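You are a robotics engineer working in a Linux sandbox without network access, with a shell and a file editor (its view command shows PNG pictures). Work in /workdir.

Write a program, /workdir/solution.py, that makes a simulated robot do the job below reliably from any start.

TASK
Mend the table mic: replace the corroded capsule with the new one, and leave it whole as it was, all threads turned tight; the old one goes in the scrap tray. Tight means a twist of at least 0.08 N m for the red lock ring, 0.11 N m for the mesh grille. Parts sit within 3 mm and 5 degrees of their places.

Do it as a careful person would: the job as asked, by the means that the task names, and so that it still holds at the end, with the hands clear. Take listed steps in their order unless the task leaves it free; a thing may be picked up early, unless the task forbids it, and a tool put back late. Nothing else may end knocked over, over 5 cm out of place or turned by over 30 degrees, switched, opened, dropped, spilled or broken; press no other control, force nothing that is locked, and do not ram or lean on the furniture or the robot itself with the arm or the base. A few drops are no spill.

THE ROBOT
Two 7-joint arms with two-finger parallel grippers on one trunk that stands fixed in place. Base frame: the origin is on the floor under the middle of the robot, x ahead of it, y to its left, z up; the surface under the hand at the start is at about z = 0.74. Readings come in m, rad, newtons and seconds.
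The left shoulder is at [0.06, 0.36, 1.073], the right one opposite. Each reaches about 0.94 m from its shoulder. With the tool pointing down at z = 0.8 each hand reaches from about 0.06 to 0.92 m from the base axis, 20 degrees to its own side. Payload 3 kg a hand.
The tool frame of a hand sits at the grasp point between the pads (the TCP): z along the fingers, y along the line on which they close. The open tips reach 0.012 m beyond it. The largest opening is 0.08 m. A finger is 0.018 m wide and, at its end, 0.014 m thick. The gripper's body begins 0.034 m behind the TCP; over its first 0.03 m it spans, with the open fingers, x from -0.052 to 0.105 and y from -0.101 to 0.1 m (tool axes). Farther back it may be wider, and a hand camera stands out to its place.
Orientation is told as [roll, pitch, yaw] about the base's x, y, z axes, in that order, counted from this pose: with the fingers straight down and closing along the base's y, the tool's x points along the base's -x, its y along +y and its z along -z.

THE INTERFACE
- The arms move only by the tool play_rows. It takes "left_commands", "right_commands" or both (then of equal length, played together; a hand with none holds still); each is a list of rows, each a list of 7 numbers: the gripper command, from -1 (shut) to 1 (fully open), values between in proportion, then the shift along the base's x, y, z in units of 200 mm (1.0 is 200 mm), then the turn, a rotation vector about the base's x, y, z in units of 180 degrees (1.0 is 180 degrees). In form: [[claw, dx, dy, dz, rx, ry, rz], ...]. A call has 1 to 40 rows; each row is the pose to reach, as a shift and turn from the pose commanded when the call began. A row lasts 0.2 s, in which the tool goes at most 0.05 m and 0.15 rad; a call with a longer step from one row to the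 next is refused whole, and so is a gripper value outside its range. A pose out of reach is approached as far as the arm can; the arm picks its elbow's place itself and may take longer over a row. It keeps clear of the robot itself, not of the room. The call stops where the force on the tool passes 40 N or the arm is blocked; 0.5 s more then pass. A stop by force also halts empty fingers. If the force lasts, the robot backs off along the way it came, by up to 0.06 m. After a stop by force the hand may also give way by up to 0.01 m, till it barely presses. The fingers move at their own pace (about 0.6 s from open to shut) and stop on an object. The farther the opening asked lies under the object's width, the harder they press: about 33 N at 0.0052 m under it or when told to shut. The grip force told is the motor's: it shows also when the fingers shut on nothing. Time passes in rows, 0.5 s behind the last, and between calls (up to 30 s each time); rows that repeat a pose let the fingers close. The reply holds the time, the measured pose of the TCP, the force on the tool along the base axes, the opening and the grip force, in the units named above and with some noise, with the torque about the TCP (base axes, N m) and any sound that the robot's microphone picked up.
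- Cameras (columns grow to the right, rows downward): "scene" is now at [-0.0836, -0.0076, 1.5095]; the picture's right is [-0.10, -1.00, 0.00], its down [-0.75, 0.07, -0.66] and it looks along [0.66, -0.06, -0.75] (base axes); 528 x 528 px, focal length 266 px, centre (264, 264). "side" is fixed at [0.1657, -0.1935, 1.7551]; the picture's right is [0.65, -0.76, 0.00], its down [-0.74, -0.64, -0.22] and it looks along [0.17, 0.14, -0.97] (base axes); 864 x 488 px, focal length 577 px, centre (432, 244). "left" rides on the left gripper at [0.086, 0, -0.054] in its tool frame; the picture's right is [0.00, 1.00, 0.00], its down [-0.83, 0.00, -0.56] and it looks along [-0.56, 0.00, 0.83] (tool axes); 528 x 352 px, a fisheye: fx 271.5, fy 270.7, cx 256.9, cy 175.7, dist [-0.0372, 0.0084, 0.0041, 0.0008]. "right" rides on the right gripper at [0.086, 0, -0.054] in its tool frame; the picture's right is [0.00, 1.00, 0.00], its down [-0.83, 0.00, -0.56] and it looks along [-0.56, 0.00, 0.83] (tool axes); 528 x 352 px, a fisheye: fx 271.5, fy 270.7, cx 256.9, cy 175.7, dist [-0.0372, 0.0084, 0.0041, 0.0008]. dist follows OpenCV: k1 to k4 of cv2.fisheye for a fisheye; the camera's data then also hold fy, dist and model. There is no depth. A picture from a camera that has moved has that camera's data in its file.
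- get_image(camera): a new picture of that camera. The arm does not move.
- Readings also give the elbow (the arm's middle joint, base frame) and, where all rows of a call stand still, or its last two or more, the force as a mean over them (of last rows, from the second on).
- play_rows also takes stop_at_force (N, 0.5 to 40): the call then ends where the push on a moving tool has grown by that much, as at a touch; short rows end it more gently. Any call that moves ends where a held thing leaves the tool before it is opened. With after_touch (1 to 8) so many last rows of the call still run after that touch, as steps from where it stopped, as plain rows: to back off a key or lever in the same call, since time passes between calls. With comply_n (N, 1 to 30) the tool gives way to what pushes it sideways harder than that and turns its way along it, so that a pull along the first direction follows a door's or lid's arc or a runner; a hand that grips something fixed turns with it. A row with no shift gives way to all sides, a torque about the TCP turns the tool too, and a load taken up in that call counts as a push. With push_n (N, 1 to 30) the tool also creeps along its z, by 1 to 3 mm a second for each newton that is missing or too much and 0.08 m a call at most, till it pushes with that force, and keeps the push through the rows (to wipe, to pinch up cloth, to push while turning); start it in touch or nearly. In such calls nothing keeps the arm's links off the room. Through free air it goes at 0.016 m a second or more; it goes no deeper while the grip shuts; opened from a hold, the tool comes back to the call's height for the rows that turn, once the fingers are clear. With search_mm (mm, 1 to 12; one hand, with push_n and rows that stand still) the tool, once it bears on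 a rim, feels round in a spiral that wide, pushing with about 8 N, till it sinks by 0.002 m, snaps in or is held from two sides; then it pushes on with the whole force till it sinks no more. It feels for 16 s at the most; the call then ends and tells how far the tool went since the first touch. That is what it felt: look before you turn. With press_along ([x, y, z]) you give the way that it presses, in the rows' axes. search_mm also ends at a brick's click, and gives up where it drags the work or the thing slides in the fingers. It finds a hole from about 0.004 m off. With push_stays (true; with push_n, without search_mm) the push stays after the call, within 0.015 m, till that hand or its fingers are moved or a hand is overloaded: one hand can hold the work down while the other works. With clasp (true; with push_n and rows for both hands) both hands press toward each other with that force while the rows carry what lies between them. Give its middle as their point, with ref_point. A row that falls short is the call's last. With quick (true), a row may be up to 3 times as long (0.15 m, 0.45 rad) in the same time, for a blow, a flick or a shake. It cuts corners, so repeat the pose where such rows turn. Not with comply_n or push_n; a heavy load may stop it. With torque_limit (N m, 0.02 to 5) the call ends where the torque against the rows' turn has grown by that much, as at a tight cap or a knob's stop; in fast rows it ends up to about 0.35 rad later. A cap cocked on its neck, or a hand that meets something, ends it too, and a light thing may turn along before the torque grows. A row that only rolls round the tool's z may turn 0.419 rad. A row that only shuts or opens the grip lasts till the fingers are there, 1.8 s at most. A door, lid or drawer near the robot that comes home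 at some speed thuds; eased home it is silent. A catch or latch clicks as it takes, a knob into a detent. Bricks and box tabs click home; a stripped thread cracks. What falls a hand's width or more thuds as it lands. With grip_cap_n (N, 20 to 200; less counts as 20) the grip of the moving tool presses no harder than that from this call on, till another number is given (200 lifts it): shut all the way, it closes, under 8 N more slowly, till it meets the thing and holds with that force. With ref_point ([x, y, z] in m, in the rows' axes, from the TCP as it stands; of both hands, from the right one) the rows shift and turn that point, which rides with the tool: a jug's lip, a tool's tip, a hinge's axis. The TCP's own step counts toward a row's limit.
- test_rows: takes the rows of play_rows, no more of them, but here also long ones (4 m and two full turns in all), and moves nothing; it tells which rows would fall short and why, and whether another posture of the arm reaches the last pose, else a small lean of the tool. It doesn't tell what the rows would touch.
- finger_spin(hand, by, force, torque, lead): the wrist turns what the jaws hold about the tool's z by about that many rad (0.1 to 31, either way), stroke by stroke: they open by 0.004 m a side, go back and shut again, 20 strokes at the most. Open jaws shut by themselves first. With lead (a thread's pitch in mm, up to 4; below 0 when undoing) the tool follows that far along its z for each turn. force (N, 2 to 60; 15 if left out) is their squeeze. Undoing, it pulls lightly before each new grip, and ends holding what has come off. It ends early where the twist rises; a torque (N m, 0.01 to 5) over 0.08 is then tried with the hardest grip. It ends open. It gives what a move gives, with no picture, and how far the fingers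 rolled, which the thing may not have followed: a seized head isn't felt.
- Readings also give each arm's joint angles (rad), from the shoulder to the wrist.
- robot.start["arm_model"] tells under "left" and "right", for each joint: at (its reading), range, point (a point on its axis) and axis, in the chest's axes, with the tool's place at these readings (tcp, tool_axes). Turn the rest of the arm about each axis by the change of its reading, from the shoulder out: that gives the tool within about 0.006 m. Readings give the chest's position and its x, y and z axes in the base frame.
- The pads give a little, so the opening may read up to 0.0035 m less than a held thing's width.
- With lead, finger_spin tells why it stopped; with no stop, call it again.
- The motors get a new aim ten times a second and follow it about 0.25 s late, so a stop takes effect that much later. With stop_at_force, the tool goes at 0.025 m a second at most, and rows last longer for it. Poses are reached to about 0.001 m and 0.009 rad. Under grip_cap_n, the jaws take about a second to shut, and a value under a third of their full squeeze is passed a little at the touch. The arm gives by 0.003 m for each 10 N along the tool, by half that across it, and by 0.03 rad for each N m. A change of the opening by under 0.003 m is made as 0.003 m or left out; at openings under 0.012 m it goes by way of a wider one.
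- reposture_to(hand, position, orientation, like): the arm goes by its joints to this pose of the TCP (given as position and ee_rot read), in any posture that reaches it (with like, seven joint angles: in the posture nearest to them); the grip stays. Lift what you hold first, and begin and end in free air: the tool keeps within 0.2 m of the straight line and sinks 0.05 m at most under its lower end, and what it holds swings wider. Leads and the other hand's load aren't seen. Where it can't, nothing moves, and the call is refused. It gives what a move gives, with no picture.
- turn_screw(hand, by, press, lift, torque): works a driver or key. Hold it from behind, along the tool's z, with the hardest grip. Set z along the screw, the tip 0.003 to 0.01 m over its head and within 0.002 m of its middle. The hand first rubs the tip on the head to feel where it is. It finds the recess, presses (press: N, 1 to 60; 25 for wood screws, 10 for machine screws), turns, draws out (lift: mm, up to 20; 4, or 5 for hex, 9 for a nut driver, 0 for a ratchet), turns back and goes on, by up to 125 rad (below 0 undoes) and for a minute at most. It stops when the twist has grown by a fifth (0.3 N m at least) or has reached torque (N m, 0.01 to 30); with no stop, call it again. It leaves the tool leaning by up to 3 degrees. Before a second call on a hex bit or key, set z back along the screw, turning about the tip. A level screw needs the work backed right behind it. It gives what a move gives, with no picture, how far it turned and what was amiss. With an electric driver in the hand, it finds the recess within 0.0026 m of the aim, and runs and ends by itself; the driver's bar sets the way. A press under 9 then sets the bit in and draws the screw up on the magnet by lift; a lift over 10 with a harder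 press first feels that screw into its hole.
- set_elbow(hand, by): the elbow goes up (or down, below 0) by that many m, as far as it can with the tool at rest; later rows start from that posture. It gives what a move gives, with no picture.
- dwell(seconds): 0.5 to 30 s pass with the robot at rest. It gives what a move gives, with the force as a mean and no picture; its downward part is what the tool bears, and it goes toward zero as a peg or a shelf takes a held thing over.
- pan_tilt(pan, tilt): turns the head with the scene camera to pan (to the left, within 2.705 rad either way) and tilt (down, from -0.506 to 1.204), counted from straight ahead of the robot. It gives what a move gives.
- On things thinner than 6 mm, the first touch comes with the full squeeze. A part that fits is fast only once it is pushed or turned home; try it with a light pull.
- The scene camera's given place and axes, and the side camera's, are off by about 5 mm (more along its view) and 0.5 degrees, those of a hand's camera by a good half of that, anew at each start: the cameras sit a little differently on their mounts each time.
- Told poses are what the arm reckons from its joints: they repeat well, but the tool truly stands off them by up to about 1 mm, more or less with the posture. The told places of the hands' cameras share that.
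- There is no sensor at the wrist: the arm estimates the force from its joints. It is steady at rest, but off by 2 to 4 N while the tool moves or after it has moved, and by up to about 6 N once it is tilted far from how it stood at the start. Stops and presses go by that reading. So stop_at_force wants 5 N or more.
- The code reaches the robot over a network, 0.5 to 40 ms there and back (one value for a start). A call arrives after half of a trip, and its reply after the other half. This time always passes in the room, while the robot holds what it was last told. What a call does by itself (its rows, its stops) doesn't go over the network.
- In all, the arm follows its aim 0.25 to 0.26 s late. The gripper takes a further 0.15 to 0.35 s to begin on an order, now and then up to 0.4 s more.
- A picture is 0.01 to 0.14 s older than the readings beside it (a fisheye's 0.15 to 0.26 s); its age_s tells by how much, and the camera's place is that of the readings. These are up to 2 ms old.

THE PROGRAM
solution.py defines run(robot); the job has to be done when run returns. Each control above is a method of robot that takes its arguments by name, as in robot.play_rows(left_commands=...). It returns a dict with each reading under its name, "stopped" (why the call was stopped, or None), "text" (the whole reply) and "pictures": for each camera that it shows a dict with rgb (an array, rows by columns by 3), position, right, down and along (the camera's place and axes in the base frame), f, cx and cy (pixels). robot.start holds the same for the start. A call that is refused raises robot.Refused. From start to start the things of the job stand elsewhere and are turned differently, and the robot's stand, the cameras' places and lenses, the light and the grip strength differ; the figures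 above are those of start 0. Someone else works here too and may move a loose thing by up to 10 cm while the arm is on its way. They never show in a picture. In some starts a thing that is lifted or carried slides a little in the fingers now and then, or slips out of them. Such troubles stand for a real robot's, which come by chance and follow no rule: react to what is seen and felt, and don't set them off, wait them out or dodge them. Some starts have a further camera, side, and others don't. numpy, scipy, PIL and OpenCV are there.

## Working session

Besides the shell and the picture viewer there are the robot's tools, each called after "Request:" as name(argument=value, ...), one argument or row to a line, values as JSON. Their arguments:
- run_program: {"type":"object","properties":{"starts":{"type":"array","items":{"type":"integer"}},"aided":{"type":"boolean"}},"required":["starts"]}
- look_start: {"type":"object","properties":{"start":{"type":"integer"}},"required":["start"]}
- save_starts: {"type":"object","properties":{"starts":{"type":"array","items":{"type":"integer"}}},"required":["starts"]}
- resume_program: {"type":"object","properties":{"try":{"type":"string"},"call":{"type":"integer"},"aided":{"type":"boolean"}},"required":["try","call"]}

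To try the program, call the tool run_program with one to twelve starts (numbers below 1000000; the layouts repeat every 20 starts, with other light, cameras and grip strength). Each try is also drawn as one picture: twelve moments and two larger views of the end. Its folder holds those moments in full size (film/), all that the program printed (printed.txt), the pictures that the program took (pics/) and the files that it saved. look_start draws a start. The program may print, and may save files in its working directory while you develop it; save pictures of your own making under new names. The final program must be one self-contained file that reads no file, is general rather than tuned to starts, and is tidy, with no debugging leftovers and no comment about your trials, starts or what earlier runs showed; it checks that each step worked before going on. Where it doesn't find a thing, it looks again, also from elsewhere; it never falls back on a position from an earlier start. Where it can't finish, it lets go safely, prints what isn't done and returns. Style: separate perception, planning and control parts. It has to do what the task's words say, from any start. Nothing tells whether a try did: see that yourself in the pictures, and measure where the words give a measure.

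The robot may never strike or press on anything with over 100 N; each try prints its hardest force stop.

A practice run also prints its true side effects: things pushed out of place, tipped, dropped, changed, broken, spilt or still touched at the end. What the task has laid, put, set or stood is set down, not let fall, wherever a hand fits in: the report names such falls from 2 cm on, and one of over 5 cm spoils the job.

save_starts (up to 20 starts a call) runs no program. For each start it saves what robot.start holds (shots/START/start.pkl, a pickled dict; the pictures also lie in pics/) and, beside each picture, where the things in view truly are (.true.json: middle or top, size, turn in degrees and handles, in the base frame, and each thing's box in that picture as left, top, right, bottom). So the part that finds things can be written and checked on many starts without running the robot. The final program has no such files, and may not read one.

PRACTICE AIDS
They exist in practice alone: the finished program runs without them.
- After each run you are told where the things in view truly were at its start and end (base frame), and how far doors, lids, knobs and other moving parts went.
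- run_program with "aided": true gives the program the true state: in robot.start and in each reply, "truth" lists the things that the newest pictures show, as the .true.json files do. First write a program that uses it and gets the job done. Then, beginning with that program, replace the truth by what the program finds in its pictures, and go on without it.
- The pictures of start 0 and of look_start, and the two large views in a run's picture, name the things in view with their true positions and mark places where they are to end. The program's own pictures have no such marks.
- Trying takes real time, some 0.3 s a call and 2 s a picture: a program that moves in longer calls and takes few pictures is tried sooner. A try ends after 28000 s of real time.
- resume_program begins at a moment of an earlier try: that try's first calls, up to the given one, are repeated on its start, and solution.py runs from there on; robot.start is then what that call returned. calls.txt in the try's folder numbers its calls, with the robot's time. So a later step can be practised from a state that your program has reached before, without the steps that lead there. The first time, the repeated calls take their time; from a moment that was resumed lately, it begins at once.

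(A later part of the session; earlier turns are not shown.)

Request:
run_program(
  starts=[240,241,242,243,244,245,246,247,248,249,250,251],
  aided=true,
)

```text
start 240: the program ran to its end; ended at 752 s after 439 calls; force stops 0; side effects: none; picture: runs/035_start240/film.png
truly, at the start (base frame, m): new capsule middle [0.346, -0.232, 0.76], turned 147.0 degrees; mesh grille middle [0.32, -0.145, 0.868], turned -90.0 degrees; scrap tray top [0.475, 0.185, 0.753], turned -90.0 degrees; microphone leaflet middle [0.675, -0.025, 0.873], turned -90.0 degrees; table mic middle [0.32, -0.145, 0.8], turned -90.0 degrees; scrap tray middle [0.475, 0.185, 0.76], turned -90.0 degrees; blue project board middle [0.38, -0.025, 0.75], turned -90.0 degrees
truly, at the end (base frame, m): new capsule middle [0.318, -0.145, 0.86], turned -72.0 degrees; mesh grille middle [0.318, -0.145, 0.868], turned -26.0 degrees; corroded capsule middle [0.472, 0.181, 0.771], turned -89.0 degrees; scrap tray top [0.475, 0.185, 0.753], turned -90.0 degrees; teal band t-shirt middle [0.627, 0.569, 0.776], its own corners (two of the hem, then the upper outer ends) [[0.623, 0.648, 0.745], [0.631, 0.576, 0.745], [0.529, 0.52, 0.745], [0.704, 0.624, 0.745]], the middle of its top edge [0.604, 0.485, 0.749], 21% lying open; shirt basket middle [0.618, 0.572, 0.785], turned 180.0 degrees; cooler cool button middle [0.648, -0.7, 0.76], slid to -0.0 (shut 0.0, open 0.001); cooler speed button middle [0.618, -0.731, 0.76], slid to -0.0 (shut 0.0, open 0.001); cooler swing button middle [0.677, -0.669, 0.76], slid to -0.0 (shut 0.0, open 0.001)
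truly, parts that move: cooler cool button slides from 0 (shut) to 1 (open) mm: -0 at the start, -0 to -0 on the way, -0 at the end; cooler speed button slides from 0 (shut) to 1 (open) mm: -0 at the start, -0 to -0 on the way, -0 at the end; cooler swing button slides from 0 (shut) to 1 (open) mm: -0 at the start, -0 to -0 on the way, -0 at the end
Setback: the new capsule had to be moved for a better grip
The ring is tight at 0.43 N m.
The grille is tight at 0.39 N m.
The mic is mended.

start 241: the program ran to its end; ended at 764 s after 472 calls; force stops 0; side effects: none; picture: runs/035_start241/film.png
truly, at the start (base frame, m): new capsule middle [0.601, -0.247, 0.751], turned -68.0 degrees; mesh grille middle [0.42, -0.045, 0.868], turned -90.0 degrees; scrap tray top [0.575, 0.285, 0.753], turned -90.0 degrees; scrap tray middle [0.575, 0.285, 0.76], turned -90.0 degrees; microphone leaflet middle [0.775, 0.075, 0.873], turned -90.0 degrees; blue project board middle [0.48, 0.075, 0.75], turned -90.0 degrees; table mic middle [0.42, -0.045, 0.8], turned -90.0 degrees
truly, at the end (base frame, m): new capsule middle [0.42, -0.045, 0.86], turned -53.0 degrees; mesh grille middle [0.42, -0.045, 0.868], turned -40.0 degrees; corroded capsule middle [0.573, 0.29, 0.771], turned -89.0 degrees; scrap tray top [0.575, 0.285, 0.753], turned -90.0 degrees; scrap tray middle [0.575, 0.285, 0.76], turned -90.0 degrees
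truly, parts that move: cooler swing button slides from 0 (shut) to 1 (open) mm: -0 at the start, -0 to -0 on the way, -0 at the end; cooler cool button slides from 0 (shut) to 1 (open) mm: -0 at the start, -0 to -0 on the way, -0 at the end; cooler speed button slides from 0 (shut) to 1 (open) mm: -0 at the start, -0 to -0 on the way, -0 at the end; seventh cooler louvre turns from 0 (shut) to 35 (open) degrees: 0 at the start, 0 to 0 on the way, 0 at the end; sixth cooler louvre turns from 0 (shut) to 35 (open) degrees: 0 at the start, 0 to 0 on the way, 0 at the end; cooler power button slides from 0 (shut) to 1 (open) mm: -0 at the start, -0 to -0 on the way, -0 at the end; fifth cooler louvre turns from 0 (shut) to 35 (open) degrees: 0 at the start, 0 to 0 on the way, 0 at the end; fourth cooler louvre turns from 0 (shut) to 35 (open) degrees: 0 at the start, 0 to 0 on the way, 0 at the end
Setback: the new capsule slipped out of the fingers
Setback: the new capsule had to be moved for a better grip
Setback: the ring is no longer as it was
The ring is tight at 0.57 N m.
The grille is tight at 0.36 N m.
The mic is mended.

start 242: the program ran to its end; ended at 780 s after 463 calls; force stops 0; side effects: none; picture: runs/035_start242/film.png
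truly, at the start (base frame, m): new capsule middle [0.414, -0.297, 0.76], turned 146.0 degrees; mesh grille middle [0.32, -0.145, 0.868], turned -90.0 degrees; scrap tray top [0.475, 0.185, 0.753], turned -90.0 degrees; scrap tray middle [0.475, 0.185, 0.76], turned -90.0 degrees; microphone leaflet middle [0.675, -0.025, 0.873], turned -90.0 degrees; blue project board middle [0.38, -0.025, 0.75], turned -90.0 degrees; table mic middle [0.32, -0.145, 0.8], turned -90.0 degrees
truly, at the end (base frame, m): new capsule middle [0.324, -0.147, 0.86], turned -56.0 degrees; mesh grille middle [0.324, -0.147, 0.868], turned -27.0 degrees; corroded capsule middle [0.477, 0.179, 0.771], turned -90.0 degrees; scrap tray top [0.475, 0.185, 0.753], turned -90.0 degrees; teal band t-shirt middle [0.627, 0.569, 0.776], its own corners (two of the hem, then the upper outer ends) [[0.623, 0.648, 0.745], [0.631, 0.576, 0.745], [0.529, 0.52, 0.745], [0.704, 0.624, 0.745]], the middle of its top edge [0.604, 0.485, 0.749], 21% lying open; shirt basket middle [0.618, 0.572, 0.785], turned 180.0 degrees; cooler cool button middle [0.648, -0.7, 0.76], slid to -0.0 (shut 0.0, open 0.001); cooler speed button middle [0.618, -0.731, 0.76], slid to -0.0 (shut 0.0, open 0.001); cooler swing button middle [0.677, -0.669, 0.76], slid to -0.0 (shut 0.0, open 0.001)
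truly, parts that move: cooler cool button slides from 0 (shut) to 1 (open) mm: -0 at the start, -0 to -0 on the way, -0 at the end; cooler speed button slides from 0 (shut) to 1 (open) mm: -0 at the start, -0 to -0 on the way, -0 at the end; cooler swing button slides from 0 (shut) to 1 (open) mm: -0 at the start, -0 to -0 on the way, -0 at the end; cooler power button slides from 0 (shut) to 1 (open) mm: -0 at the start, -0 to -0 on the way, -0 at the end; seventh cooler louvre turns from 0 (shut) to 35 (open) degrees: 0 at the start, 0 to 0 on the way, 0 at the end
Setback: the new capsule had to be moved for a better grip
Setback: the new capsule had to be moved for a better grip
The ring is tight at 0.68 N m.
The grille is tight at 0.65 N m.
The mic is mended.

start 243: the program ran to its end; ended at 768 s after 477 calls; force stops 1, the hardest at 40 N; side effects: none; picture: runs/035_start243/film.png
truly, at the start (base frame, m): new capsule middle [0.433, -0.1, 0.76], turned -59.0 degrees; mesh grille middle [0.32, 0.005, 0.868], turned -90.0 degrees; scrap tray top [0.475, 0.335, 0.753], turned -90.0 degrees; microphone leaflet middle [0.675, 0.125, 0.873], turned -90.0 degrees; scrap tray middle [0.475, 0.335, 0.76], turned -90.0 degrees
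truly, at the end (base frame, m): new capsule middle [0.322, 0.007, 0.86], turned -57.0 degrees; mesh grille middle [0.322, 0.007, 0.868], turned -37.0 degrees; corroded capsule middle [0.476, 0.335, 0.771], turned -89.0 degrees; scrap tray top [0.475, 0.335, 0.753], turned -90.0 degrees; scrap tray middle [0.475, 0.335, 0.76], turned -90.0 degrees; cooler power button middle [0.589, -0.613, 0.76], slid to -0.0 (shut 0.0, open 0.001); cooler speed button middle [0.618, -0.581, 0.76], slid to -0.0 (shut 0.0, open 0.001); cooler cool button middle [0.648, -0.55, 0.76], slid to -0.0 (shut 0.0, open 0.001); cooler swing button middle [0.677, -0.519, 0.76], slid to -0.0 (shut 0.0, open 0.001); teal band t-shirt middle [0.627, 0.719, 0.776], its own corners (two of the hem, then the upper outer ends) [[0.623, 0.798, 0.745], [0.631, 0.726, 0.745], [0.529, 0.67, 0.745], [0.704, 0.774, 0.745]], the middle of its top edge [0.604, 0.635, 0.749], 21% lying open; shirt basket middle [0.618, 0.722, 0.785], turned 180.0 degrees
truly, parts that move: cooler speed button slides from 0 (shut) to 1 (open) mm: -0 at the start, -0 to -0 on the way, -0 at the end; cooler cool button slides from 0 (shut) to 1 (open) mm: -0 at the start, -0 to -0 on the way, -0 at the end; cooler swing button slides from 0 (shut) to 1 (open) mm: -0 at the start, -0 to -0 on the way, -0 at the end; cooler power button slides from 0 (shut) to 1 (open) mm: -0 at the start, -0 to -0 on the way, -0 at the end
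The ring is tight at 0.33 N m.
The grille is tight at 0.44 N m.
The mic is mended.

start 244: the program ran to its end; ended at 759 s after 464 calls; force stops 0; side effects: none; picture: runs/035_start244/film.png
truly, at the start (base frame, m): new capsule middle [0.604, -0.252, 0.76], turned -135.0 degrees; mesh grille middle [0.47, -0.145, 0.868], turned -90.0 degrees; scrap tray top [0.625, 0.185, 0.753], turned -90.0 degrees; blue project board middle [0.53, -0.025, 0.75], turned -90.0 degrees; table mic middle [0.47, -0.145, 0.8], turned -90.0 degrees; scrap tray middle [0.625, 0.185, 0.76], turned -90.0 degrees
truly, at the end (base frame, m): new capsule middle [0.467, -0.141, 0.86], turned -69.0 degrees; mesh grille middle [0.467, -0.141, 0.868], turned -42.0 degrees; corroded capsule middle [0.624, 0.183, 0.771], turned -88.0 degrees; scrap tray top [0.625, 0.185, 0.753], turned -90.0 degrees
Setback: the new capsule had to be moved for a better grip
Setback: the ring is no longer as it was
The ring is tight at 0.42 N m.
The grille is tight at 0.39 N m.
The mic is mended.

start 245: the program ran to its end; ended at 652 s after 397 calls; force stops 0; side effects: none; picture: runs/035_start245/film.png
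truly, at the start (base frame, m): new capsule middle [0.483, -0.285, 0.76], turned 126.0 degrees; mesh grille middle [0.42, -0.145, 0.868], turned -90.0 degrees; scrap tray top [0.575, 0.185, 0.753], turned -90.0 degrees; table mic middle [0.42, -0.145, 0.8], turned -90.0 degrees; blue project board middle [0.48, -0.025, 0.75], turned -90.0 degrees; scrap tray middle [0.575, 0.185, 0.76], turned -90.0 degrees; microphone leaflet middle [0.775, -0.025, 0.873], turned -90.0 degrees
truly, at the end (base frame, m): new capsule middle [0.419, -0.145, 0.86], turned -51.0 degrees; mesh grille middle [0.419, -0.145, 0.868], turned -34.0 degrees; corroded capsule middle [0.569, 0.18, 0.771], turned -88.0 degrees; scrap tray top [0.575, 0.185, 0.753], turned -90.0 degrees; teal band t-shirt middle [0.728, 0.569, 0.776], its own corners (two of the hem, then the upper outer ends) [[0.723, 0.648, 0.745], [0.731, 0.576, 0.745], [0.629, 0.519, 0.745], [0.804, 0.623, 0.745]], the middle of its top edge [0.704, 0.484, 0.749], 21% lying open; shirt basket middle [0.718, 0.572, 0.785], turned 180.0 degrees
The ring is tight at 0.33 N m.
The grille is tight at 0.37 N m.
The mic is mended.

start 246: the program ran to its end; ended at 922 s after 551 calls; force stops 0; side effects: none; picture: runs/035_start246/film.png
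truly, at the start (base frame, m): new capsule middle [0.659, -0.284, 0.76], turned -43.0 degrees; mesh grille middle [0.52, -0.195, 0.868], turned -90.0 degrees; scrap tray top [0.675, 0.135, 0.753], turned -90.0 degrees; blue project board middle [0.58, -0.075, 0.75], turned -90.0 degrees; scrap tray middle [0.675, 0.135, 0.76], turned -90.0 degrees; table mic middle [0.52, -0.195, 0.8], turned -90.0 degrees; microphone leaflet middle [0.875, -0.075, 0.873], turned -90.0 degrees
truly, at the end (base frame, m): new capsule middle [0.524, -0.191, 0.86], turned -52.0 degrees; mesh grille middle [0.524, -0.191, 0.868], turned 69.0 degrees; corroded capsule middle [0.675, 0.138, 0.771], turned -35.0 degrees; scrap tray top [0.675, 0.135, 0.753], turned -90.0 degrees
Setback: the grille slipped out of the fingers
Setback: the new capsule had to be moved for a better grip
Setback: the ring is no longer as it was
The ring is tight at 0.31 N m.
Setback: the grille slipped out of the fingers
Setback: the fingers did not close on the grille
Setback: the fingers did not close on the grille
Setback: the grille had to be moved for a better grip
The grille is tight at 0.35 N m.
The mic is mended.

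start 247: the program ran to its end; ended at 735 s after 430 calls; force stops 0; side effects: none; picture: runs/035_start247/film.png
truly, at the start (base frame, m): new capsule middle [0.465, -0.277, 0.76], turned 168.0 degrees; mesh grille middle [0.32, -0.195, 0.868], turned -90.0 degrees; scrap tray top [0.475, 0.135, 0.753], turned -90.0 degrees; microphone leaflet middle [0.675, -0.075, 0.873], turned -90.0 degrees; scrap tray middle [0.475, 0.135, 0.76], turned -90.0 degrees
truly, at the end (base frame, m): new capsule middle [0.322, -0.194, 0.86], turned -72.0 degrees; mesh grille middle [0.322, -0.194, 0.868], turned -51.0 degrees; corroded capsule middle [0.478, 0.139, 0.771], turned -89.0 degrees; scrap tray top [0.475, 0.135, 0.753], turned -90.0 degrees; teal band t-shirt middle [0.627, 0.519, 0.776], its own corners (two of the hem, then the upper outer ends) [[0.623, 0.598, 0.745], [0.631, 0.526, 0.745], [0.529, 0.47, 0.745], [0.704, 0.574, 0.745]], the middle of its top edge [0.604, 0.435, 0.749], 21% lying open; shirt basket middle [0.618, 0.522, 0.785], turned 180.0 degrees
Setback: the new capsule had to be moved for a better grip
The ring is tight at 0.40 N m.
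The grille is tight at 0.29 N m.
The mic is mended.

start 248: the program ran to its end; ended at 688 s after 405 calls; force stops 0; side effects: none; picture: runs/035_start248/film.png
truly, at the start (base frame, m): new capsule middle [0.465, -0.192, 0.76], turned 116.0 degrees; mesh grille middle [0.32, -0.095, 0.868], turned -90.0 degrees; scrap tray top [0.475, 0.235, 0.753], turned -90.0 degrees; microphone leaflet middle [0.675, 0.025, 0.873], turned -90.0 degrees; scrap tray middle [0.475, 0.235, 0.76], turned -90.0 degrees; blue project board middle [0.38, 0.025, 0.75], turned -90.0 degrees; cooler swing button middle [0.677, -0.619, 0.76], slid to -0.0 (shut 0.0, open 0.001); cooler cool button middle [0.648, -0.65, 0.76], slid to -0.0 (shut 0.0, open 0.001)
truly, at the end (base frame, m): new capsule middle [0.322, -0.096, 0.86], turned 37.0 degrees; mesh grille middle [0.322, -0.096, 0.868], turned -26.0 degrees; corroded capsule middle [0.478, 0.226, 0.771], turned -90.0 degrees; scrap tray top [0.475, 0.235, 0.753], turned -90.0 degrees; teal band t-shirt middle [0.627, 0.619, 0.776], its own corners (two of the hem, then the upper outer ends) [[0.623, 0.698, 0.745], [0.631, 0.626, 0.745], [0.529, 0.57, 0.745], [0.704, 0.674, 0.745]], the middle of its top edge [0.604, 0.535, 0.749], 21% lying open; shirt basket middle [0.618, 0.622, 0.785], turned 180.0 degrees; cooler speed button middle [0.618, -0.681, 0.76], slid to -0.0 (shut 0.0, open 0.001); cooler power button middle [0.589, -0.713, 0.76], slid to -0.0 (shut 0.0, open 0.001); cooler cool button middle [0.648, -0.65, 0.76], slid to -0.0 (shut 0.0, open 0.001); cooler swing button middle [0.677, -0.619, 0.76], slid to -0.0 (shut 0.0, open 0.001); scrap tray middle [0.475, 0.235, 0.76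], turned -90.0 degrees
truly, parts that move: cooler swing button slides from 0 (shut) to 1 (open) mm: -0 at the start, -0 to -0 on the way, -0 at the end; cooler cool button slides from 0 (shut) to 1 (open) mm: -0 at the start, -0 to -0 on the way, -0 at the end; cooler speed button slides from 0 (shut) to 1 (open) mm: -0 at the start, -0 to -0 on the way, -0 at the end; cooler power button slides from 0 (shut) to 1 (open) mm: -0 at the start, -0 to -0 on the way, -0 at the end
The ring is tight at 0.38 N m.
The grille is tight at 0.51 N m.
The mic is mended.

start 249: the program ran to its end; ended at 672 s after 418 calls; force stops 0; side effects: none; picture: runs/035_start249/film.png
truly, at the start (base frame, m): new capsule middle [0.618, -0.199, 0.76], turned -32.0 degrees; mesh grille middle [0.47, -0.045, 0.868], turned -90.0 degrees; scrap tray top [0.625, 0.285, 0.753], turned -90.0 degrees; scrap tray middle [0.625, 0.285, 0.76], turned -90.0 degrees; microphone leaflet middle [0.825, 0.075, 0.873], turned -90.0 degrees; blue project board middle [0.53, 0.075, 0.75], turned -90.0 degrees; table mic middle [0.47, -0.045, 0.8], turned -90.0 degrees
truly, at the end (base frame, m): new capsule middle [0.47, -0.046, 0.86], turned -53.0 degrees; mesh grille middle [0.47, -0.046, 0.868], turned -46.0 degrees; corroded capsule middle [0.63, 0.275, 0.771], turned -90.0 degrees; scrap tray top [0.625, 0.285, 0.753], turned -90.0 degrees
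truly, parts that move: seventh cooler louvre turns from 0 (shut) to 35 (open) degrees: 0 at the start, 0 to 0 on the way, 0 at the end; sixth cooler louvre turns from 0 (shut) to 35 (open) degrees: 0 at the start, 0 to 0 on the way, 0 at the end
Setback: the new capsule had to be moved for a better grip
The ring is tight at 0.23 N m.
The grille is tight at 0.50 N m.
The mic is mended.

start 250: the program ran to its end; ended at 707 s after 423 calls; force stops 0; side effects: none; picture: runs/035_start250/film.png
truly, at the start (base frame, m): new capsule middle [0.479, -0.105, 0.76], turned -49.0 degrees; mesh grille middle [0.37, 0.005, 0.868], turned -90.0 degrees; scrap tray top [0.525, 0.335, 0.753], turned -90.0 degrees; scrap tray middle [0.525, 0.335, 0.76], turned -90.0 degrees; blue project board middle [0.43, 0.125, 0.75], turned -90.0 degrees; microphone leaflet middle [0.725, 0.125, 0.873], turned -90.0 degrees; table mic middle [0.37, 0.005, 0.8], turned -90.0 degrees
truly, at the end (base frame, m): new capsule middle [0.368, 0.002, 0.86], turned -35.0 degrees; mesh grille middle [0.368, 0.002, 0.868], turned 2.0 degrees; corroded capsule middle [0.526, 0.326, 0.771], turned -43.0 degrees; scrap tray top [0.525, 0.334, 0.753], turned -90.0 degrees; scrap tray middle [0.525, 0.334, 0.76], turned -90.0 degrees; cooler power button middle [0.639, -0.613, 0.76], slid to -0.0 (shut 0.0, open 0.001); cooler speed button middle [0.668, -0.582, 0.76], slid to -0.0 (shut 0.0, open 0.001); cooler cool button middle [0.698, -0.55, 0.76], slid to -0.0 (shut 0.0, open 0.001)
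truly, parts that move: cooler power button slides from 0 (shut) to 1 (open) mm: -0 at the start, -0 to -0 on the way, -0 at the end; cooler speed button slides from 0 (shut) to 1 (open) mm: -0 at the start, -0 to -0 on the way, -0 at the end; cooler cool button slides from 0 (shut) to 1 (open) mm: -0 at the start, -0 to -0 on the way, -0 at the end
Setback: the grille slipped out of the fingers
The ring is tight at 0.15 N m.
The grille is tight at 0.41 N m.
The mic is mended.

start 251: the program ran to its end; ended at 691 s after 415 calls; force stops 0; side effects: none; picture: runs/035_start251/film.png
truly, at the start (base frame, m): new capsule middle [0.632, -0.15, 0.76], turned 146.0 degrees; mesh grille middle [0.47, 0.005, 0.868], turned -90.0 degrees; scrap tray top [0.625, 0.335, 0.753], turned -90.0 degrees; scrap tray middle [0.625, 0.335, 0.76], turned -90.0 degrees; blue project board middle [0.53, 0.125, 0.75], turned -90.0 degrees; table mic middle [0.47, 0.005, 0.8], turned -90.0 degrees; microphone leaflet middle [0.825, 0.125, 0.873], turned -90.0 degrees
truly, at the end (base frame, m): new capsule middle [0.471, 0.004, 0.86], turned -38.0 degrees; mesh grille middle [0.471, 0.004, 0.868], turned -49.0 degrees; corroded capsule middle [0.626, 0.334, 0.771], turned -87.0 degrees; scrap tray top [0.626, 0.335, 0.753], turned -90.0 degrees; scrap tray middle [0.626, 0.335, 0.76], turned -90.0 degrees
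truly, parts that move: seventh cooler louvre turns from 0 (shut) to 35 (open) degrees: 0 at the start, 0 to 0 on the way, 0 at the end; sixth cooler louvre turns from 0 (shut) to 35 (open) degrees: 0 at the start, 0 to 0 on the way, 0 at the end
Setback: the new capsule had to be moved for a better grip
The ring is tight at 0.37 N m.
The grille is tight at 0.49 N m.
The mic is mended.
```

```bash
cd /workdir && grep -n "twist\|===== tighten" runs/035_start250/log.txt | head -30; n=$(grep -n "^twist" runs/035_start250/log.txt | head -1 | cut -d: -f1); sed -n "$((n-8)),$((n+26))p" runs/035_start250/log.txt | cut -c1-190; echo; sed -n 566,600p runs/034_start215/log.txt | cut -c1-190
```

```text
369:===== tighten ['ring']
400:twist 2.949 0.080
405:twist 2.977 0.170
409:twist 2.991 0.150
413:twist 3.005 0.150
514:===== tighten ['grille']
542:twist 2.936 -0.050
547:twist 2.963 0.120
551:twist 2.977 0.120
555:twist 2.991 0.130
559:twist 3.005 0.150
563:twist 3.019 0.410
#284 488.1 l 1 [0.3672, 0.0018, 0.8594] [49.8, -0.1, -0.1] F [-1.15, 0.58, -2.22] Tz 0.05 w 0.031 g 30.4   
#285 491.0 l 12 [0.3683, 0.0031, 0.8592] [-123.3, 0.1, -0.3] F [1.7, 5.4, 3.6] Tz 0.06 w 0.031 g 30.6 {'torque_limit': 0.35}  
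#286 492.0 l 2 [0.3684, 0.0032, 0.8591] [-128.2, 0.0, -0.3] F [-1.0, -0.4, 2.9] Tz 0.0 w 0.031 g 30.2   
#287 492.9 l 2 [0.3685, 0.0031, 0.8591] [-133.5, 0.0, -0.3] F [-0.7, 0.5, 2.9] Tz 0.01 w 0.031 g 30.1   
#288 493.9 l 2 [0.3686, 0.003, 0.859] [-138.2, -0.1, -0.4] F [-1.2, -0.3, 2.5] Tz 0.01 w 0.031 g 30.4   
#289 494.8 l 2 [0.3687, 0.0029, 0.859] [-143.3, 0.1, -0.4] F [-1.0, 0.5, 3.3] Tz 0.05 w 0.031 g 30.0   
#290 495.8 l 2 [0.3688, 0.0028, 0.8589] [-148.2, -0.1, -0.3] F [-1.3, -0.2, 4.3] Tz 0.14 w 0.031 g 30.9   
#291 497.4 l 1 [0.3687, 0.0028, 0.8589] [-148.2, -0.1, -0.3] F [-0.67, -1.32, 0.47] Tz 0.06 w 0.047 g 0.0   
twist 2.949 0.080
#292 499.1 l 1 [0.3688, 0.0028, 0.8589] [-148.3, -0.1, -0.3] F [-0.86, -1.39, 0.36] Tz 0.04 w 0.031 g 30.5   
#293 500.0 l 2 [0.3688, 0.0027, 0.8589] [-152.9, -0.1, -0.3] F [-1.7, -0.3, 3.3] Tz 0.05 w 0.031 g 30.4   
#294 501.0 l 2 [0.3688, 0.0027, 0.8588] [-158.1, -0.1, -0.4] F [-1.7, 0.6, 3.6] Tz 0.17 w 0.031 g 30.8   
#295 502.1 l 1 [0.3686, 0.0029, 0.8582] [-158.1, -0.1, -0.4] F [-1.42, 0.47, 1.56] Tz 0.0 w 0.047 g 0.1   
twist 2.977 0.170
#296 503.2 l 1 [0.3687, 0.0029, 0.8583] [-158.2, -0.1, -0.4] F [-1.21, 0.34, 0.47] Tz -0.04 w 0.031 g 30.9   
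#297 504.2 l 2 [0.3688, 0.0028, 0.8583] [-163.0, -0.1, -0.3] F [-1.3, -0.1, -0.6] Tz 0.17 w 0.031 g 30.9   
#298 505.3 l 1 [0.3688, 0.0028, 0.8583] [-163.0, -0.1, -0.3] F [-0.86, 0.5, -0.59] Tz 0.02 w 0.046 g 0.1   
twist 2.991 0.150
#299 507.0 l 1 [0.3688, 0.0028, 0.8583] [-163.0, -0.1, -0.3] F [-0.77, 0.92, -0.59] Tz 0.04 w 0.031 g 30.5   
#300 507.9 l 2 [0.3688, 0.0027, 0.8583] [-167.9, 0.0, -0.3] F [-0.2, 1.3, -0.3] Tz 0.12 w 0.031 g 31.8   
#301 509.1 l 1 [0.3688, 0.0027, 0.8583] [-168.4, 0.0, -0.3] F [-0.4, 1.45, -0.21] Tz -0.03 w 0.046 g 0.1   
twist 3.005 0.150
#302 510.4 l 4 [0.3685, 0.0029, 0.9134] [-168.4, 0.0, -0.3] F [-1.8, 0.1, -0.1] Tz -0.02 w 0.046 g 0.1   
===== put_on ['foam']
#304 514.1 l 15 [0.4317, 0.357, 0.8244] [-165.0, 0.0, -0.2] F [-0.36, -1.42, -0.89] Tz -0.09 w 0.046 g 0.0   
#305 515.4 l 1 [0.4317, 0.357, 0.8245] [-165.0, 0.0, -0.2] F [-0.75, -1.65, -0.55] Tz -0.09 w 0.049 g 0.0   
#306 pic x050 left 
      T red lock ring [0.368, 0.002, 0.852] yaw -33.0 tilt 0
      T table mic [0.368, 0.002, 0.8] yaw -41.0 tilt 0
grille [(0.7, [-0.0, 0.0, 1.0]), (0.9, [0.0, 0.0, -1.0]), (0.8, [0.3, 1.0, -0.0]), (0.8, [0.3, 1.0, -0.0])]
foam [(1.8, [0.0, 0.0, 1.0]), (1.8, [0.0, 0.0, 1.0])]
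old capsule [(1.4, [-0.0, 0.0, 1.0]), (1.5, [0.0, 0.0, 1.0])]
foam [(1.8, [0.0, 0.0, 1.0]), (1.8, [0.0, 0.0, 1.0])]
#307 test_rows every row is in reach cpu 1.8
#308 518.4 l 3 [0.4317, 0.3571, 0.8245] [-165.0, 0.0, -0.2] F [-0.72, -1.67, -0.59] Tz -0.09 w 0.049 g 0.1   

#414 680.7 l 18 [0.3196, -0.0438, 0.8825] [113.6, 0.2, 0.0] F [0.1, 0.9, 1.7] Tz 0.23 w 0.0435 g 35.9 {'torque_limit': 0.35}  
#415 684.8 l 15 [0.3197, -0.0438, 0.8834] [42.4, -0.3, 0.0] F [-0.4, -0.3, 0.4] Tz 0.11 w 0.0584 g 0.0   
#416 686.6 l 1 [0.3197, -0.0441, 0.8829] [41.8, -0.3, 0.1] F [0.27, -0.15, -0.09] Tz 0.05 w 0.043 g 36.1   
#417 689.5 l 12 [0.3196, -0.0442, 0.8827] [-131.1, -0.1, 0.1] F [0.4, 0.6, 2.9] Tz 0.21 w 0.043 g 35.9 {'torque_limit': 0.35}  
#418 690.4 l 2 [0.3196, -0.0442, 0.8828] [-135.8, -0.1, 0.1] F [0.0, 1.2, 3.9] Tz -0.01 w 0.043 g 35.7   
#419 691.3 l 2 [0.3196, -0.0442, 0.8827] [-141.0, -0.1, 0.1] F [0.4, 0.7, 4.1] Tz 0.28 w 0.043 g 36.2   
#420 692.4 l 1 [0.3196, -0.0442, 0.8816] [-141.1, -0.1, 0.1] F [0.09, 0.18, 1.72] Tz 0.32 w 0.058 g 0.1   
twist 2.908 -0.040
#421 694.0 l 1 [0.3197, -0.0442, 0.8816] [-141.1, -0.1, 0.1] F [-0.04, -0.01, 0.17] Tz 0.32 w 0.043 g 36.0   
#422 694.9 l 2 [0.3197, -0.0441, 0.8816] [-145.8, -0.1, 0.1] F [-0.5, -0.4, -0.2] Tz 0.11 w 0.043 g 36.1   
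#423 695.8 l 2 [0.3196, -0.0442, 0.8816] [-150.9, -0.1, 0.1] F [1.7, 0.6, -1.0] Tz 0.36 w 0.043 g 36.0   
#424 696.9 l 1 [0.3196, -0.0442, 0.8816] [-150.9, -0.1, 0.1] F [1.51, 0.22, -0.99] Tz 0.34 w 0.058 g 0.0   
twist 2.936 0.020
#425 698.5 l 1 [0.3196, -0.0442, 0.8816] [-150.9, -0.1, 0.1] F [1.45, 0.08, -0.96] Tz 0.36 w 0.043 g 35.8   
#426 699.4 l 2 [0.3196, -0.0442, 0.8816] [-155.7, -0.1, 0.1] F [-0.8, -0.4, 0.0] Tz 0.18 w 0.043 g 35.6   
#427 700.3 l 2 [0.3196, -0.0441, 0.8816] [-160.9, -0.1, 0.1] F [0.6, 0.2, -0.4] Tz 0.24 w 0.043 g 35.9   
#428 701.3 l 2 [0.3196, -0.0441, 0.8816] [-165.7, -0.1, 0.1] F [0.0, -0.8, -0.8] Tz 0.14 w 0.043 g 35.8   
#429 702.4 l 1 [0.3196, -0.0441, 0.8816] [-165.8, -0.1, 0.1] F [0.2, -0.47, -0.97] Tz -0.02 w 0.058 g 0.0   
twist 2.977 0.160
#430 704.2 l 1 [0.3196, -0.0441, 0.8816] [-165.8, -0.1, 0.1] F [0.32, -0.41, -0.95] Tz -0.02 w 0.043 g 36.5   
#431 705.1 l 2 [0.3196, -0.0441, 0.8816] [-170.7, -0.1, 0.1] F [0.7, -0.2, -1.3] Tz 0.25 w 0.043 g 36.2   
#432 706.0 l 1 [0.3196, -0.0441, 0.8816] [-170.7, -0.1, 0.1] F [1.0, -0.08, -1.39] Tz 0.09 w 0.058 g 0.0   
twist 2.991 0.160
#433 707.6 l 1 [0.3196, -0.0441, 0.8815] [-170.7, -0.1, 0.1] F [1.04, -0.15, -1.34] Tz 0.09 w 0.043 g 35.5   
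#434 708.5 l 2 [0.3196, -0.0441, 0.8815] [-175.5, -0.1, 0.1] F [0.1, -0.9, 0.0] Tz 0.36 w 0.043 g 36.5   
#435 709.4 l 1 [0.3196, -0.0441, 0.8816] [-176.0, -0.1, 0.1] F [0.46, -0.8, -0.14] Tz 0.2 w 0.058 g 0.0   
twist 3.005 0.160
#436 710.7 l 4 [0.3197, -0.044, 0.9366] [-176.0, 0.0, 0.2] F [0.1, -0.7, 0.0] Tz 0.09 w 0.058 g 0.0   
===== check []
#438 716.4 l 26 [0.419, 0.5092, 1.0934] [0.1, 0.1, 0.1] F [0.17, 0.26, -0.22] Tz -0.01 w 0.058 g 0.2   
#439 717.7 l 1 [0.419, 0.5092, 1.0934] [0.1, 0.1, 0.1] F [0.08, 0.19, -0.34] Tz -0.01 w 0.08 g 0.1   
#440 722.7 l 0 [0.4204, 0.5101, 1.0929] [0.0, 0.1, 0.1] F [0.0, -1.0, -0.9] Tz 0.06 w 0.08 g 0.1 {'hand': 'left', 'position': [0.420244, 0.509976, 1.0931], 'orientation': [0.0, 0.0, 0.0], 'l
#442 725.4 l 11 [0.4412, 0.2824, 0.9375] [-0.2, 9.6, -0.2] F [0.61, -0.51, -0.08] Tz 0.16 w 0.08 g 0.1   
#443 pic x068 left 
      T mesh grille [0.32, -0.044, 0.868] yaw -17.0 tilt 0
```

```bash
cd /workdir && grep -h "is tight at" runs/03[0-5]_start*/printed.txt | awk '{print $2, $6}' | sort | awk '{a[$1]=a[$1]" "$2} END{for(k in a) print k, a[k]}'
```

```text
grille  0.16 0.20 0.24 0.25 0.26 0.27 0.28 0.29 0.29 0.29 0.29 0.31 0.32 0.35 0.36 0.37 0.37 0.38 0.39 0.39 0.39 0.39 0.40 0.41 0.41 0.44 0.44 0.45 0.45 0.46 0.46 0.46 0.46 0.47 0.48 0.49 0.50 0.50 0.51 0.52 0.52 0.53 0.56 0.58 0.58 0.65
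ring  0.15 0.15 0.23 0.23 0.26 0.26 0.27 0.27 0.27 0.28 0.30 0.30 0.31 0.31 0.33 0.33 0.34 0.35 0.35 0.37 0.38 0.38 0.38 0.39 0.39 0.39 0.40 0.42 0.42 0.42 0.43 0.43 0.45 0.46 0.48 0.49 0.49 0.49 0.50 0.50 0.51 0.55 0.57 0.59 0.63 0.68
```

```bash
cd /workdir && grep -n "T table mic\|T red lock\|=====" runs/035_start250/log.txt | cut -c1-120 | head -70; for d in runs/03[45]_start*; do echo -n "$d "; grep "T table mic" $d/log.txt | awk '{printf "%s ", $8}'; echo; done
```

```text
1:===== find_bench []
2:===== calibrate ['right']
8:      T table mic [0.37, 0.005, 0.8] yaw -90.0 tilt 0
30:===== calibrate ['left']
53:===== search ['new capsule']
60:===== take_off ['grille']
94:===== search ['grille']
109:===== take_off ['grille']
125:      T table mic [0.367, 0.004, 0.8] yaw -42.0 tilt 0
131:      T red lock ring [0.367, 0.004, 0.852] yaw -42.0 tilt 0
144:===== take_off ['foam']
182:===== take_off ['ring']
207:      T red lock ring [0.369, 0.003, 0.867] yaw 26.0 tilt 0
212:      T red lock ring [0.404, 0.258, 0.907] yaw -47.0 tilt 0
223:      T red lock ring [0.404, 0.258, 0.756] yaw -47.0 tilt 0
225:===== take_off ['old capsule']
259:===== put_on ['new capsule']
311:===== press_capsule []
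327:===== put_on ['ring']
342:      T red lock ring [0.367, 0.002, 0.898] yaw -33.0 tilt 1
362:      T red lock ring [0.368, 0.003, 0.855] yaw -33.0 tilt 0
369:===== tighten ['ring']
415:===== put_on ['foam']
419:      T red lock ring [0.368, 0.002, 0.852] yaw -33.0 tilt 0
420:      T table mic [0.368, 0.002, 0.8] yaw -41.0 tilt 0
469:===== put_on ['grille']
514:===== tighten ['grille']
565:===== check []
572:      T table mic [0.368, 0.002, 0.8] yaw -43.0 tilt 0
runs/034_start204 -90.0 
runs/034_start205 -90.0 -102.0 
runs/034_start206 -90.0 
runs/034_start212 -90.0 -88.0 -90.0 
runs/034_start213 -90.0 -88.0 -92.0 
runs/034_start214 -90.0 -92.0 
runs/034_start215 -90.0 
runs/034_start216 -90.0 
runs/034_start217 -90.0 
runs/034_start218 -90.0 -94.0 
runs/034_start219 -90.0 -94.0 
runs/034_start226 -90.0 -90.0 
runs/035_start240 -90.0 -92.0 
runs/035_start241 -90.0 
runs/035_start242 -90.0 -87.0 -93.0 
runs/035_start243 -90.0 -92.0 
runs/035_start244 -90.0 -87.0 -90.0 -92.0 
runs/035_start245 -90.0 -88.0 -90.0 
runs/035_start246 -90.0 -37.0 -36.0 -40.0 
runs/035_start247 -90.0 -92.0 -92.0 
runs/035_start248 -90.0 -90.0 
runs/035_start249 -90.0 -92.0 
runs/035_start250 -90.0 -42.0 -41.0 -43.0 
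runs/035_start251 -90.0 -93.0 
```

```bash
cd /workdir && sed -n 60,135p runs/035_start250/log.txt | cut -c1-230; echo ======; grep -n "T table mic\|=====\|!!!!" runs/035_start246/log.txt | head -14 | cut -c1-150
```

```text
===== take_off ['grille']
#45 71.4 l 34 [0.3699, 0.0038, 0.9493] [122.1, 0.4, -0.1] F [-0.24, 0.16, -0.54] Tz 0.02 w 0.08 g 0.0   
#46 pic x014 left 
mic 0.539 0.777 [-0. -0.  0.]
on mic grille 0.517 0.668 0.101 [0.058 0.028 0.601]
#47 72.8 l 1 [0.3699, 0.0037, 0.9493] [122.1, -0.1, -0.3] F [-0.53, 0.1, -0.8] Tz 0.05 w 0.058 g 0.0   
#48 74.0 l 3 [0.3699, 0.0036, 0.917] [122.1, -0.1, -0.3] F [-1.6, 0.9, -0.5] Tz 0.06 w 0.058 g 0.0   
#49 76.1 l 8 [0.3701, 0.0043, 0.8811] [122.2, -0.2, 0.1] F [-2.4, -1.3, -0.7] Tz 0.16 w 0.058 g 0.1 {'stop_at_force': 7.0}  
#50 77.2 l 3 [0.37, 0.0043, 0.8813] [122.1, -0.2, 0.1] F [-2.41, -1.4, -0.71] Tz 0.16 w 0.058 g 0.1   
#51 78.4 l 3 [0.37, 0.0033, 0.8812] [122.1, -0.2, 0.1] F [-2.38, -0.75, -0.83] Tz 0.14 w 0.058 g 0.0   
#52 79.5 l 3 [0.3702, 0.0032, 0.8825] [122.1, 0.4, -0.1] F [-1.84, -1.01, -0.64] Tz 0.14 w 0.058 g 0.0   
#53 81.2 l 1 [0.3707, 0.0036, 0.8824] [122.2, 0.3, -0.1] F [-1.64, -0.47, -0.54] Tz 0.14 w 0.0435 g 31.5   
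#54 82.7 l 5 [0.3709, 0.004, 0.8825] [136.7, 0.2, -0.1] F [-1.1, 0.3, 3.2] Tz 0.01 w 0.0435 g 31.7   
#55 84.2 l 5 [0.3711, 0.0043, 0.8825] [151.9, 0.1, -0.1] F [-1.0, 0.7, 1.9] Tz -0.06 w 0.0435 g 30.8   
#56 88.2 l 17 [0.3693, 0.0037, 0.8831] [50.1, -0.2, 0.0] F [-6.8, -0.4, 4.1] Tz 0.07 w 0.0435 g 31.3   
#57 92.5 l 15 [0.3709, 0.0044, 0.8828] [121.8, 0.2, -0.1] F [-1.0, 0.3, 0.0] Tz 0.0 w 0.0575 g 0.1   
#58 94.2 l 1 [0.3706, 0.0041, 0.8827] [122.0, 0.1, -0.1] F [-1.62, 0.2, 0.09] Tz 0.03 w 0.0423 g 31.3   
#59 98.3 l 18 [0.3697, 0.004, 0.8834] [50.4, -0.2, -0.1] F [-3.5, 0.1, 1.4] Tz 0.09 w 0.0423 g 31.0   
#60 102.3 l 15 [0.3708, 0.0041, 0.8835] [121.7, -0.1, 0.0] F [-0.2, -1.9, -0.1] Tz -0.01 w 0.0583 g 0.0   
#61 103.9 l 1 [0.3705, 0.004, 0.8836] [122.1, -0.1, 0.0] F [-0.34, -1.54, 0.14] Tz 0.03 w 0.0435 g 30.3   
#62 108.0 l 18 [0.37, 0.0041, 0.8843] [50.4, -0.1, 0.1] F [-2.0, -0.9, -0.7] Tz 0.13 w 0.0435 g 31.4   
#63 111.8 l 15 [0.3712, 0.0039, 0.8843] [121.4, 0.1, 0.0] F [-0.7, 0.7, -0.6] Tz 0.02 w 0.0585 g 0.1   
#64 113.6 l 1 [0.3707, 0.0042, 0.8843] [122.0, 0.1, 0.0] F [-1.24, 0.61, -0.31] Tz 0.04 w 0.0432 g 31.2   
#65 117.8 l 18 [0.3705, 0.0044, 0.8848] [42.9, 0.2, 0.1] F [-3.0, 0.3, 1.1] Tz 0.02 w 0.0432 g 30.9   
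#66 120.1 l 9 [0.3714, 0.0045, 0.8968] [42.5, 0.1, 0.0] F [-0.49, -0.57, -1.17] Tz 0.07 w 0.0432 g 31.7   
#67 pic x015 left 
      T mesh grille [0.372, 0.005, 0.883] yaw -25.0 tilt 0
lifted 0.586 [-0.75 -0.75  1.  ]
#68 121.6 l 7 [0.371, 0.004, 0.9419] [43.0, 0.0, -0.2] F [-0.2, 0.0, -1.3] Tz -0.03 w 0.0232 g 0.1  ['stopped in row 6 (left hand): the held thing left the tool; the commanded pose is now the measured one'] 
!!!!! the grille slipped out of the fingers
#69 122.9 l 1 [0.3711, 0.0042, 0.9416] [43.0, 0.0, -0.1] F [-0.11, -0.12, -1.23] Tz 0.0 w 0.0385 g 0.1   
#71 124.3 l 4 [0.3711, 0.0042, 0.9968] [43.0, 0.0, -0.2] F [-2.2, 0.6, 0.4] Tz 0.13 w 0.0385 g 0.0   
#73 128.3 l 17 [0.4208, 0.5087, 1.093] [0.1, 0.1, 0.0] F [-0.58, -0.14, -0.6] Tz 0.02 w 0.0385 g 0.0   
#74 129.9 l 1 [0.4208, 0.5088, 1.0929] [0.1, 0.1, 0.0] F [-0.69, -0.71, -0.8] Tz 0.02 w 0.0798 g 0.1   
===== search ['grille']
#76 134.1 l 18 [0.3327, 0.0039, 0.9438] [-0.1, -20.1, 0.1] F [-0.86, 0.05, -0.39] Tz 0.12 w 0.0798 g 0.1   
#77 pic x016 left 
      T mesh grille [0.37, 0.005, 0.871] yaw -37.0 tilt 0
nest [(1.5, [0.0, 0.0, 1.0])]
new capsule [(1.7, [0.7, -0.7, -0.1]), (1.5, [0.8, -0.6, -0.1]), (1.7, [0.7, -0.7, -0.1]), (1.5, [0.6, -0.8, -0.1])]
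mic 0.321 0.416 [0. 0. 0.]
fallen on mic grille 2.589 [-1.821 -0.389  2.534] 1.492
#78 test_rows every row is in reach cpu 1.2
#79 139.9 l 20 [0.3958, 0.0351, 0.9444] [-126.1, -19.9, 0.3] F [-1.82, -0.4, -1.26] Tz 0.11 w 0.0798 g 0.0   
#80 pic x017 left 
nest [(2.2, [0.0, 0.0, 1.0]), (2.1, [0.0, 0.0, 1.0])]
new capsule [(1.9, [0.7, -0.7, -0.1]), (1.9, [0.7, -0.7, -0.1]), (1.4, [0.8, -0.6, -0.1]), (1.9, [0.7, -0.7, -0.1])]
mic 0.297 0.639 [ 0.001  0.001 -0.   ]
fallen on mic grille 2.866 [-0.275 -0.237  5.109] 0.379
===== take_off ['grille']
#81 test_rows every row is in reach cpu 1.2
#82 145.5 l 19 [0.3708, 0.0039, 0.9493] [122.2, 0.1, -0.2] F [-0.59, 0.45, -0.51] Tz 0.11 w 0.0798 g 0.1   
#83 pic x018 left 
mic 0.522 0.568 [-0. -0.  0.]
on mic grille 0.514 0.662 3.034 [ 0.187 -0.009  1.034]
#84 146.9 l 1 [0.3708, 0.0038, 0.9493] [122.2, 0.1, -0.2] F [-0.71, 0.32, -0.37] Tz 0.1 w 0.0578 g 0.1   
#85 147.8 l 2 [0.3708, 0.0041, 0.9197] [122.2, 0.1, -0.2] F [-0.2, -0.6, 0.5] Tz 0.1 w 0.0578 g 0.0   
#86 149.8 l 7 [0.3701, 0.0037, 0.8846] [122.2, 0.1, -0.2] F [-2.7, -0.9, -1.2] Tz 0.04 w 0.0578 g 0.0 {'stop_at_force': 7.0}  
#87 151.4 l 1 [0.3709, 0.004, 0.8844] [122.3, 0.0, 0.1] F [-1.52, -0.79, -0.94] Tz 0.08 w 0.043 g 31.5   
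#88 152.9 l 5 [0.3707, 0.0044, 0.8844] [136.6, 0.0, 0.1] F [-4.0, 3.2, 1.3] Tz -0.27 w 0.0423 g 29.2   
#89 154.6 l 5 [0.3708, 0.0042, 0.8842] [151.3, 0.1, 0.1] F [-1.3, 0.1, -0.9] Tz -0.43 w 0.0425 g 29.3   
#90 156.1 l 4 [0.3701, 0.0045, 0.8836] [-173.2, 0.0, 0.0] F [-3.8, -1.2, -1.3] Tz -0.01 w 0.0435 g 30.5   
#91 158.5 l 9 [0.3704, 0.0043, 0.8963] [-173.1, 0.0, 0.0] F [-0.14, -0.53, -1.53] Tz 0.02 w 0.0435 g 30.9   
#92 pic x019 left 
      T mesh grille [0.368, 0.004, 0.884] yaw 13.0 tilt 0
      T table mic [0.367, 0.004, 0.8] yaw -42.0 tilt 0
lifted 0.539 [-1.5  -0.75  2.  ]
#93 160.5 l 7 [0.3709, 0.0043, 0.9571] [-173.1, 0.0, 0.0] F [-1.5, -0.5, -2.2] Tz 0.03 w 0.0435 g 31.2   
#95 163.0 l 9 [0.4825, 0.1566, 0.9571] [-179.9, 0.0, 0.1] F [-0.31, -0.32, -1.19] Tz 0.11 w 0.0435 g 30.9   
#96 pic x020 left 
      T yellow foam liner [0.368, 0.004, 0.874] yaw -45.0 tilt 0
      T red lock ring [0.367, 0.004, 0.852] yaw -42.0 tilt 0
      T mesh grille [0.48, 0.156, 0.945] yaw 6.0 tilt 0
nest [(2.1, [0.0, 0.0, 1.0]), (2.0, [0.0, 0.0, 1.0])]
new capsule [(1.6, [0.7, -0.7, -0.1]), (1.5, [0.7, -0.7, -0.1]), (1.6, [0.7, -0.7, -0.1]), (1.6, [0.7, -0.7, -0.1])]
#98 164.6 l 3 [0.4825, 0.1566, 0.9571] [-179.9, 0.0, 0.1] F [-0.46, -0.57, -1.14] Tz 0.12 w 0.0435 g 30.9   
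======
1:===== find_bench []
2:===== calibrate ['right']
8:      T table mic [0.52, -0.195, 0.8] yaw -90.0 tilt 0
30:===== calibrate ['left']
53:===== search ['new capsule']
61:===== take_off ['grille']
90:!!!!! the grille slipped out of the fingers
95:===== search ['grille']
110:===== take_off ['grille']
129:      T table mic [0.524, -0.194, 0.8] yaw -37.0 tilt 0
148:===== take_off ['foam']
182:===== take_off ['ring']
225:===== take_off ['old capsule']
259:===== put_on ['new capsule']
```

```bash
cd /workdir && for d in runs/0[23]*_start*; do [ -f $d/log.txt ] || continue; g=$(grep -c "===== take_off \['grille'\]" $d/log.txt); r=$(grep -c "===== take_off \['ring'\]" $d/log.txt); y=$(grep "T table mic" $d/log.txt | awk '{printf "%s ", $8}'); big=$(echo $y | tr ' ' '\n' | awk '{d=$1+90; if(d<0)d=-d; if(d>m)m=d} END{print m+0}'); if [ $g -gt 1 -o $r -gt 1 -o $big -gt 15 ]; then echo "$d g$g r$r  $y"; fi; done; sed -n 110,130p runs/035_start246/log.txt | cut -c1-170
```

```text
runs/022_start150 g0 r0  
runs/024_start178 g1 r15  -90.0 -88.0 
runs/025_start164 g1 r2  -90.0 -89.0 -55.0 
runs/025_start167 g2 r1  -90.0 -86.0 
runs/025_start171 g1 r2  -90.0 -89.0 -47.0 
runs/025_start178 g1 r1  -90.0 -68.0 
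runs/026_start168 g1 r2  -90.0 -88.0 -36.0 
runs/026_start171 g2 r1  -90.0 -45.0 158.0 33.0 57.0 57.0 58.0 -121.0 -121.0 -122.0 -122.0 
runs/026_start173 g2 r1  -90.0 -48.0 -49.0 -51.0 -53.0 
runs/027_start170 g1 r2  -90.0 -88.0 -90.0 
runs/027_start174 g2 r1  -90.0 -88.0 -32.0 -34.0 -40.0 
runs/027_start179 g2 r1  -90.0 -50.0 -51.0 -54.0 
runs/031_start187 g2 r1  -90.0 -52.0 -52.0 -55.0 
runs/033_start204 g1 r1  -90.0 -90.0 -90.0 -117.0 -117.0 
runs/035_start246 g2 r1  -90.0 -37.0 -36.0 -40.0 
runs/035_start250 g2 r1  -90.0 -42.0 -41.0 -43.0 
===== take_off ['grille']
#83 test_rows every row is in reach cpu 1.4
#84 150.6 l 19 [0.5196, -0.1938, 0.9496] [120.6, -0.1, -0.1] F [1.22, 0.3, 0.51] Tz 0.13 w 0.08 g 0.1   
#85 pic x018 left 
mic 0.506 0.621 [-0.    -0.     0.001]
on mic grille 0.542 0.675 1.178 [ 0.06  -0.122  0.178]
#86 152.0 l 1 [0.5196, -0.1939, 0.9496] [120.6, -0.1, -0.1] F [1.51, 0.47, 0.58] Tz 0.13 w 0.058 g 0.2   
#87 152.9 l 2 [0.5188, -0.1933, 0.9201] [120.6, -0.2, -0.1] F [1.8, 0.6, 0.4] Tz 0.21 w 0.058 g 0.2   
#88 154.8 l 7 [0.5202, -0.1932, 0.8854] [120.6, -0.1, -0.1] F [0.3, 0.5, 0.3] Tz 0.09 w 0.058 g 0.0 {'stop_at_force': 7.0}  
#89 155.9 l 3 [0.5201, -0.1932, 0.8854] [120.6, -0.1, -0.1] F [0.46, 0.51, 0.26] Tz 0.09 w 0.058 g 0.0   
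#90 157.0 l 3 [0.5193, -0.1921, 0.8854] [120.6, 0.3, 0.2] F [0.38, 0.21, 0.6] Tz 0.12 w 0.058 g 0.1   
#91 158.1 l 3 [0.5194, -0.193, 0.8852] [120.6, -0.1, -0.1] F [0.97, 0.24, 0.02] Tz 0.1 w 0.058 g 0.1   
#92 159.7 l 1 [0.5191, -0.1932, 0.8852] [120.6, -0.1, -0.1] F [-0.81, 1.32, -0.19] Tz 0.09 w 0.0428 g 34.2   
#93 161.2 l 5 [0.5192, -0.1944, 0.8852] [135.0, -0.1, -0.1] F [3.1, -3.2, -0.6] Tz -0.12 w 0.0422 g 32.2   
#94 162.7 l 5 [0.5186, -0.1951, 0.8849] [150.0, 0.0, 0.1] F [-0.3, 0.3, 0.9] Tz -0.36 w 0.0422 g 32.0   
#95 164.1 l 4 [0.5195, -0.1942, 0.8846] [-174.9, 0.0, 0.1] F [-1.0, 3.0, 1.9] Tz -0.3 w 0.0428 g 33.9   
#96 166.4 l 9 [0.5196, -0.1948, 0.8971] [-174.5, 0.0, 0.2] F [0.62, 0.15, -0.53] Tz -0.03 w 0.0428 g 33.8   
#97 pic x019 left 
      T mesh grille [0.524, -0.194, 0.883] yaw 16.0 tilt 0
      T table mic [0.524, -0.194, 0.8] yaw -37.0 tilt 0
lifted 0.364 [ 1.5  1.5 -1. ]
```

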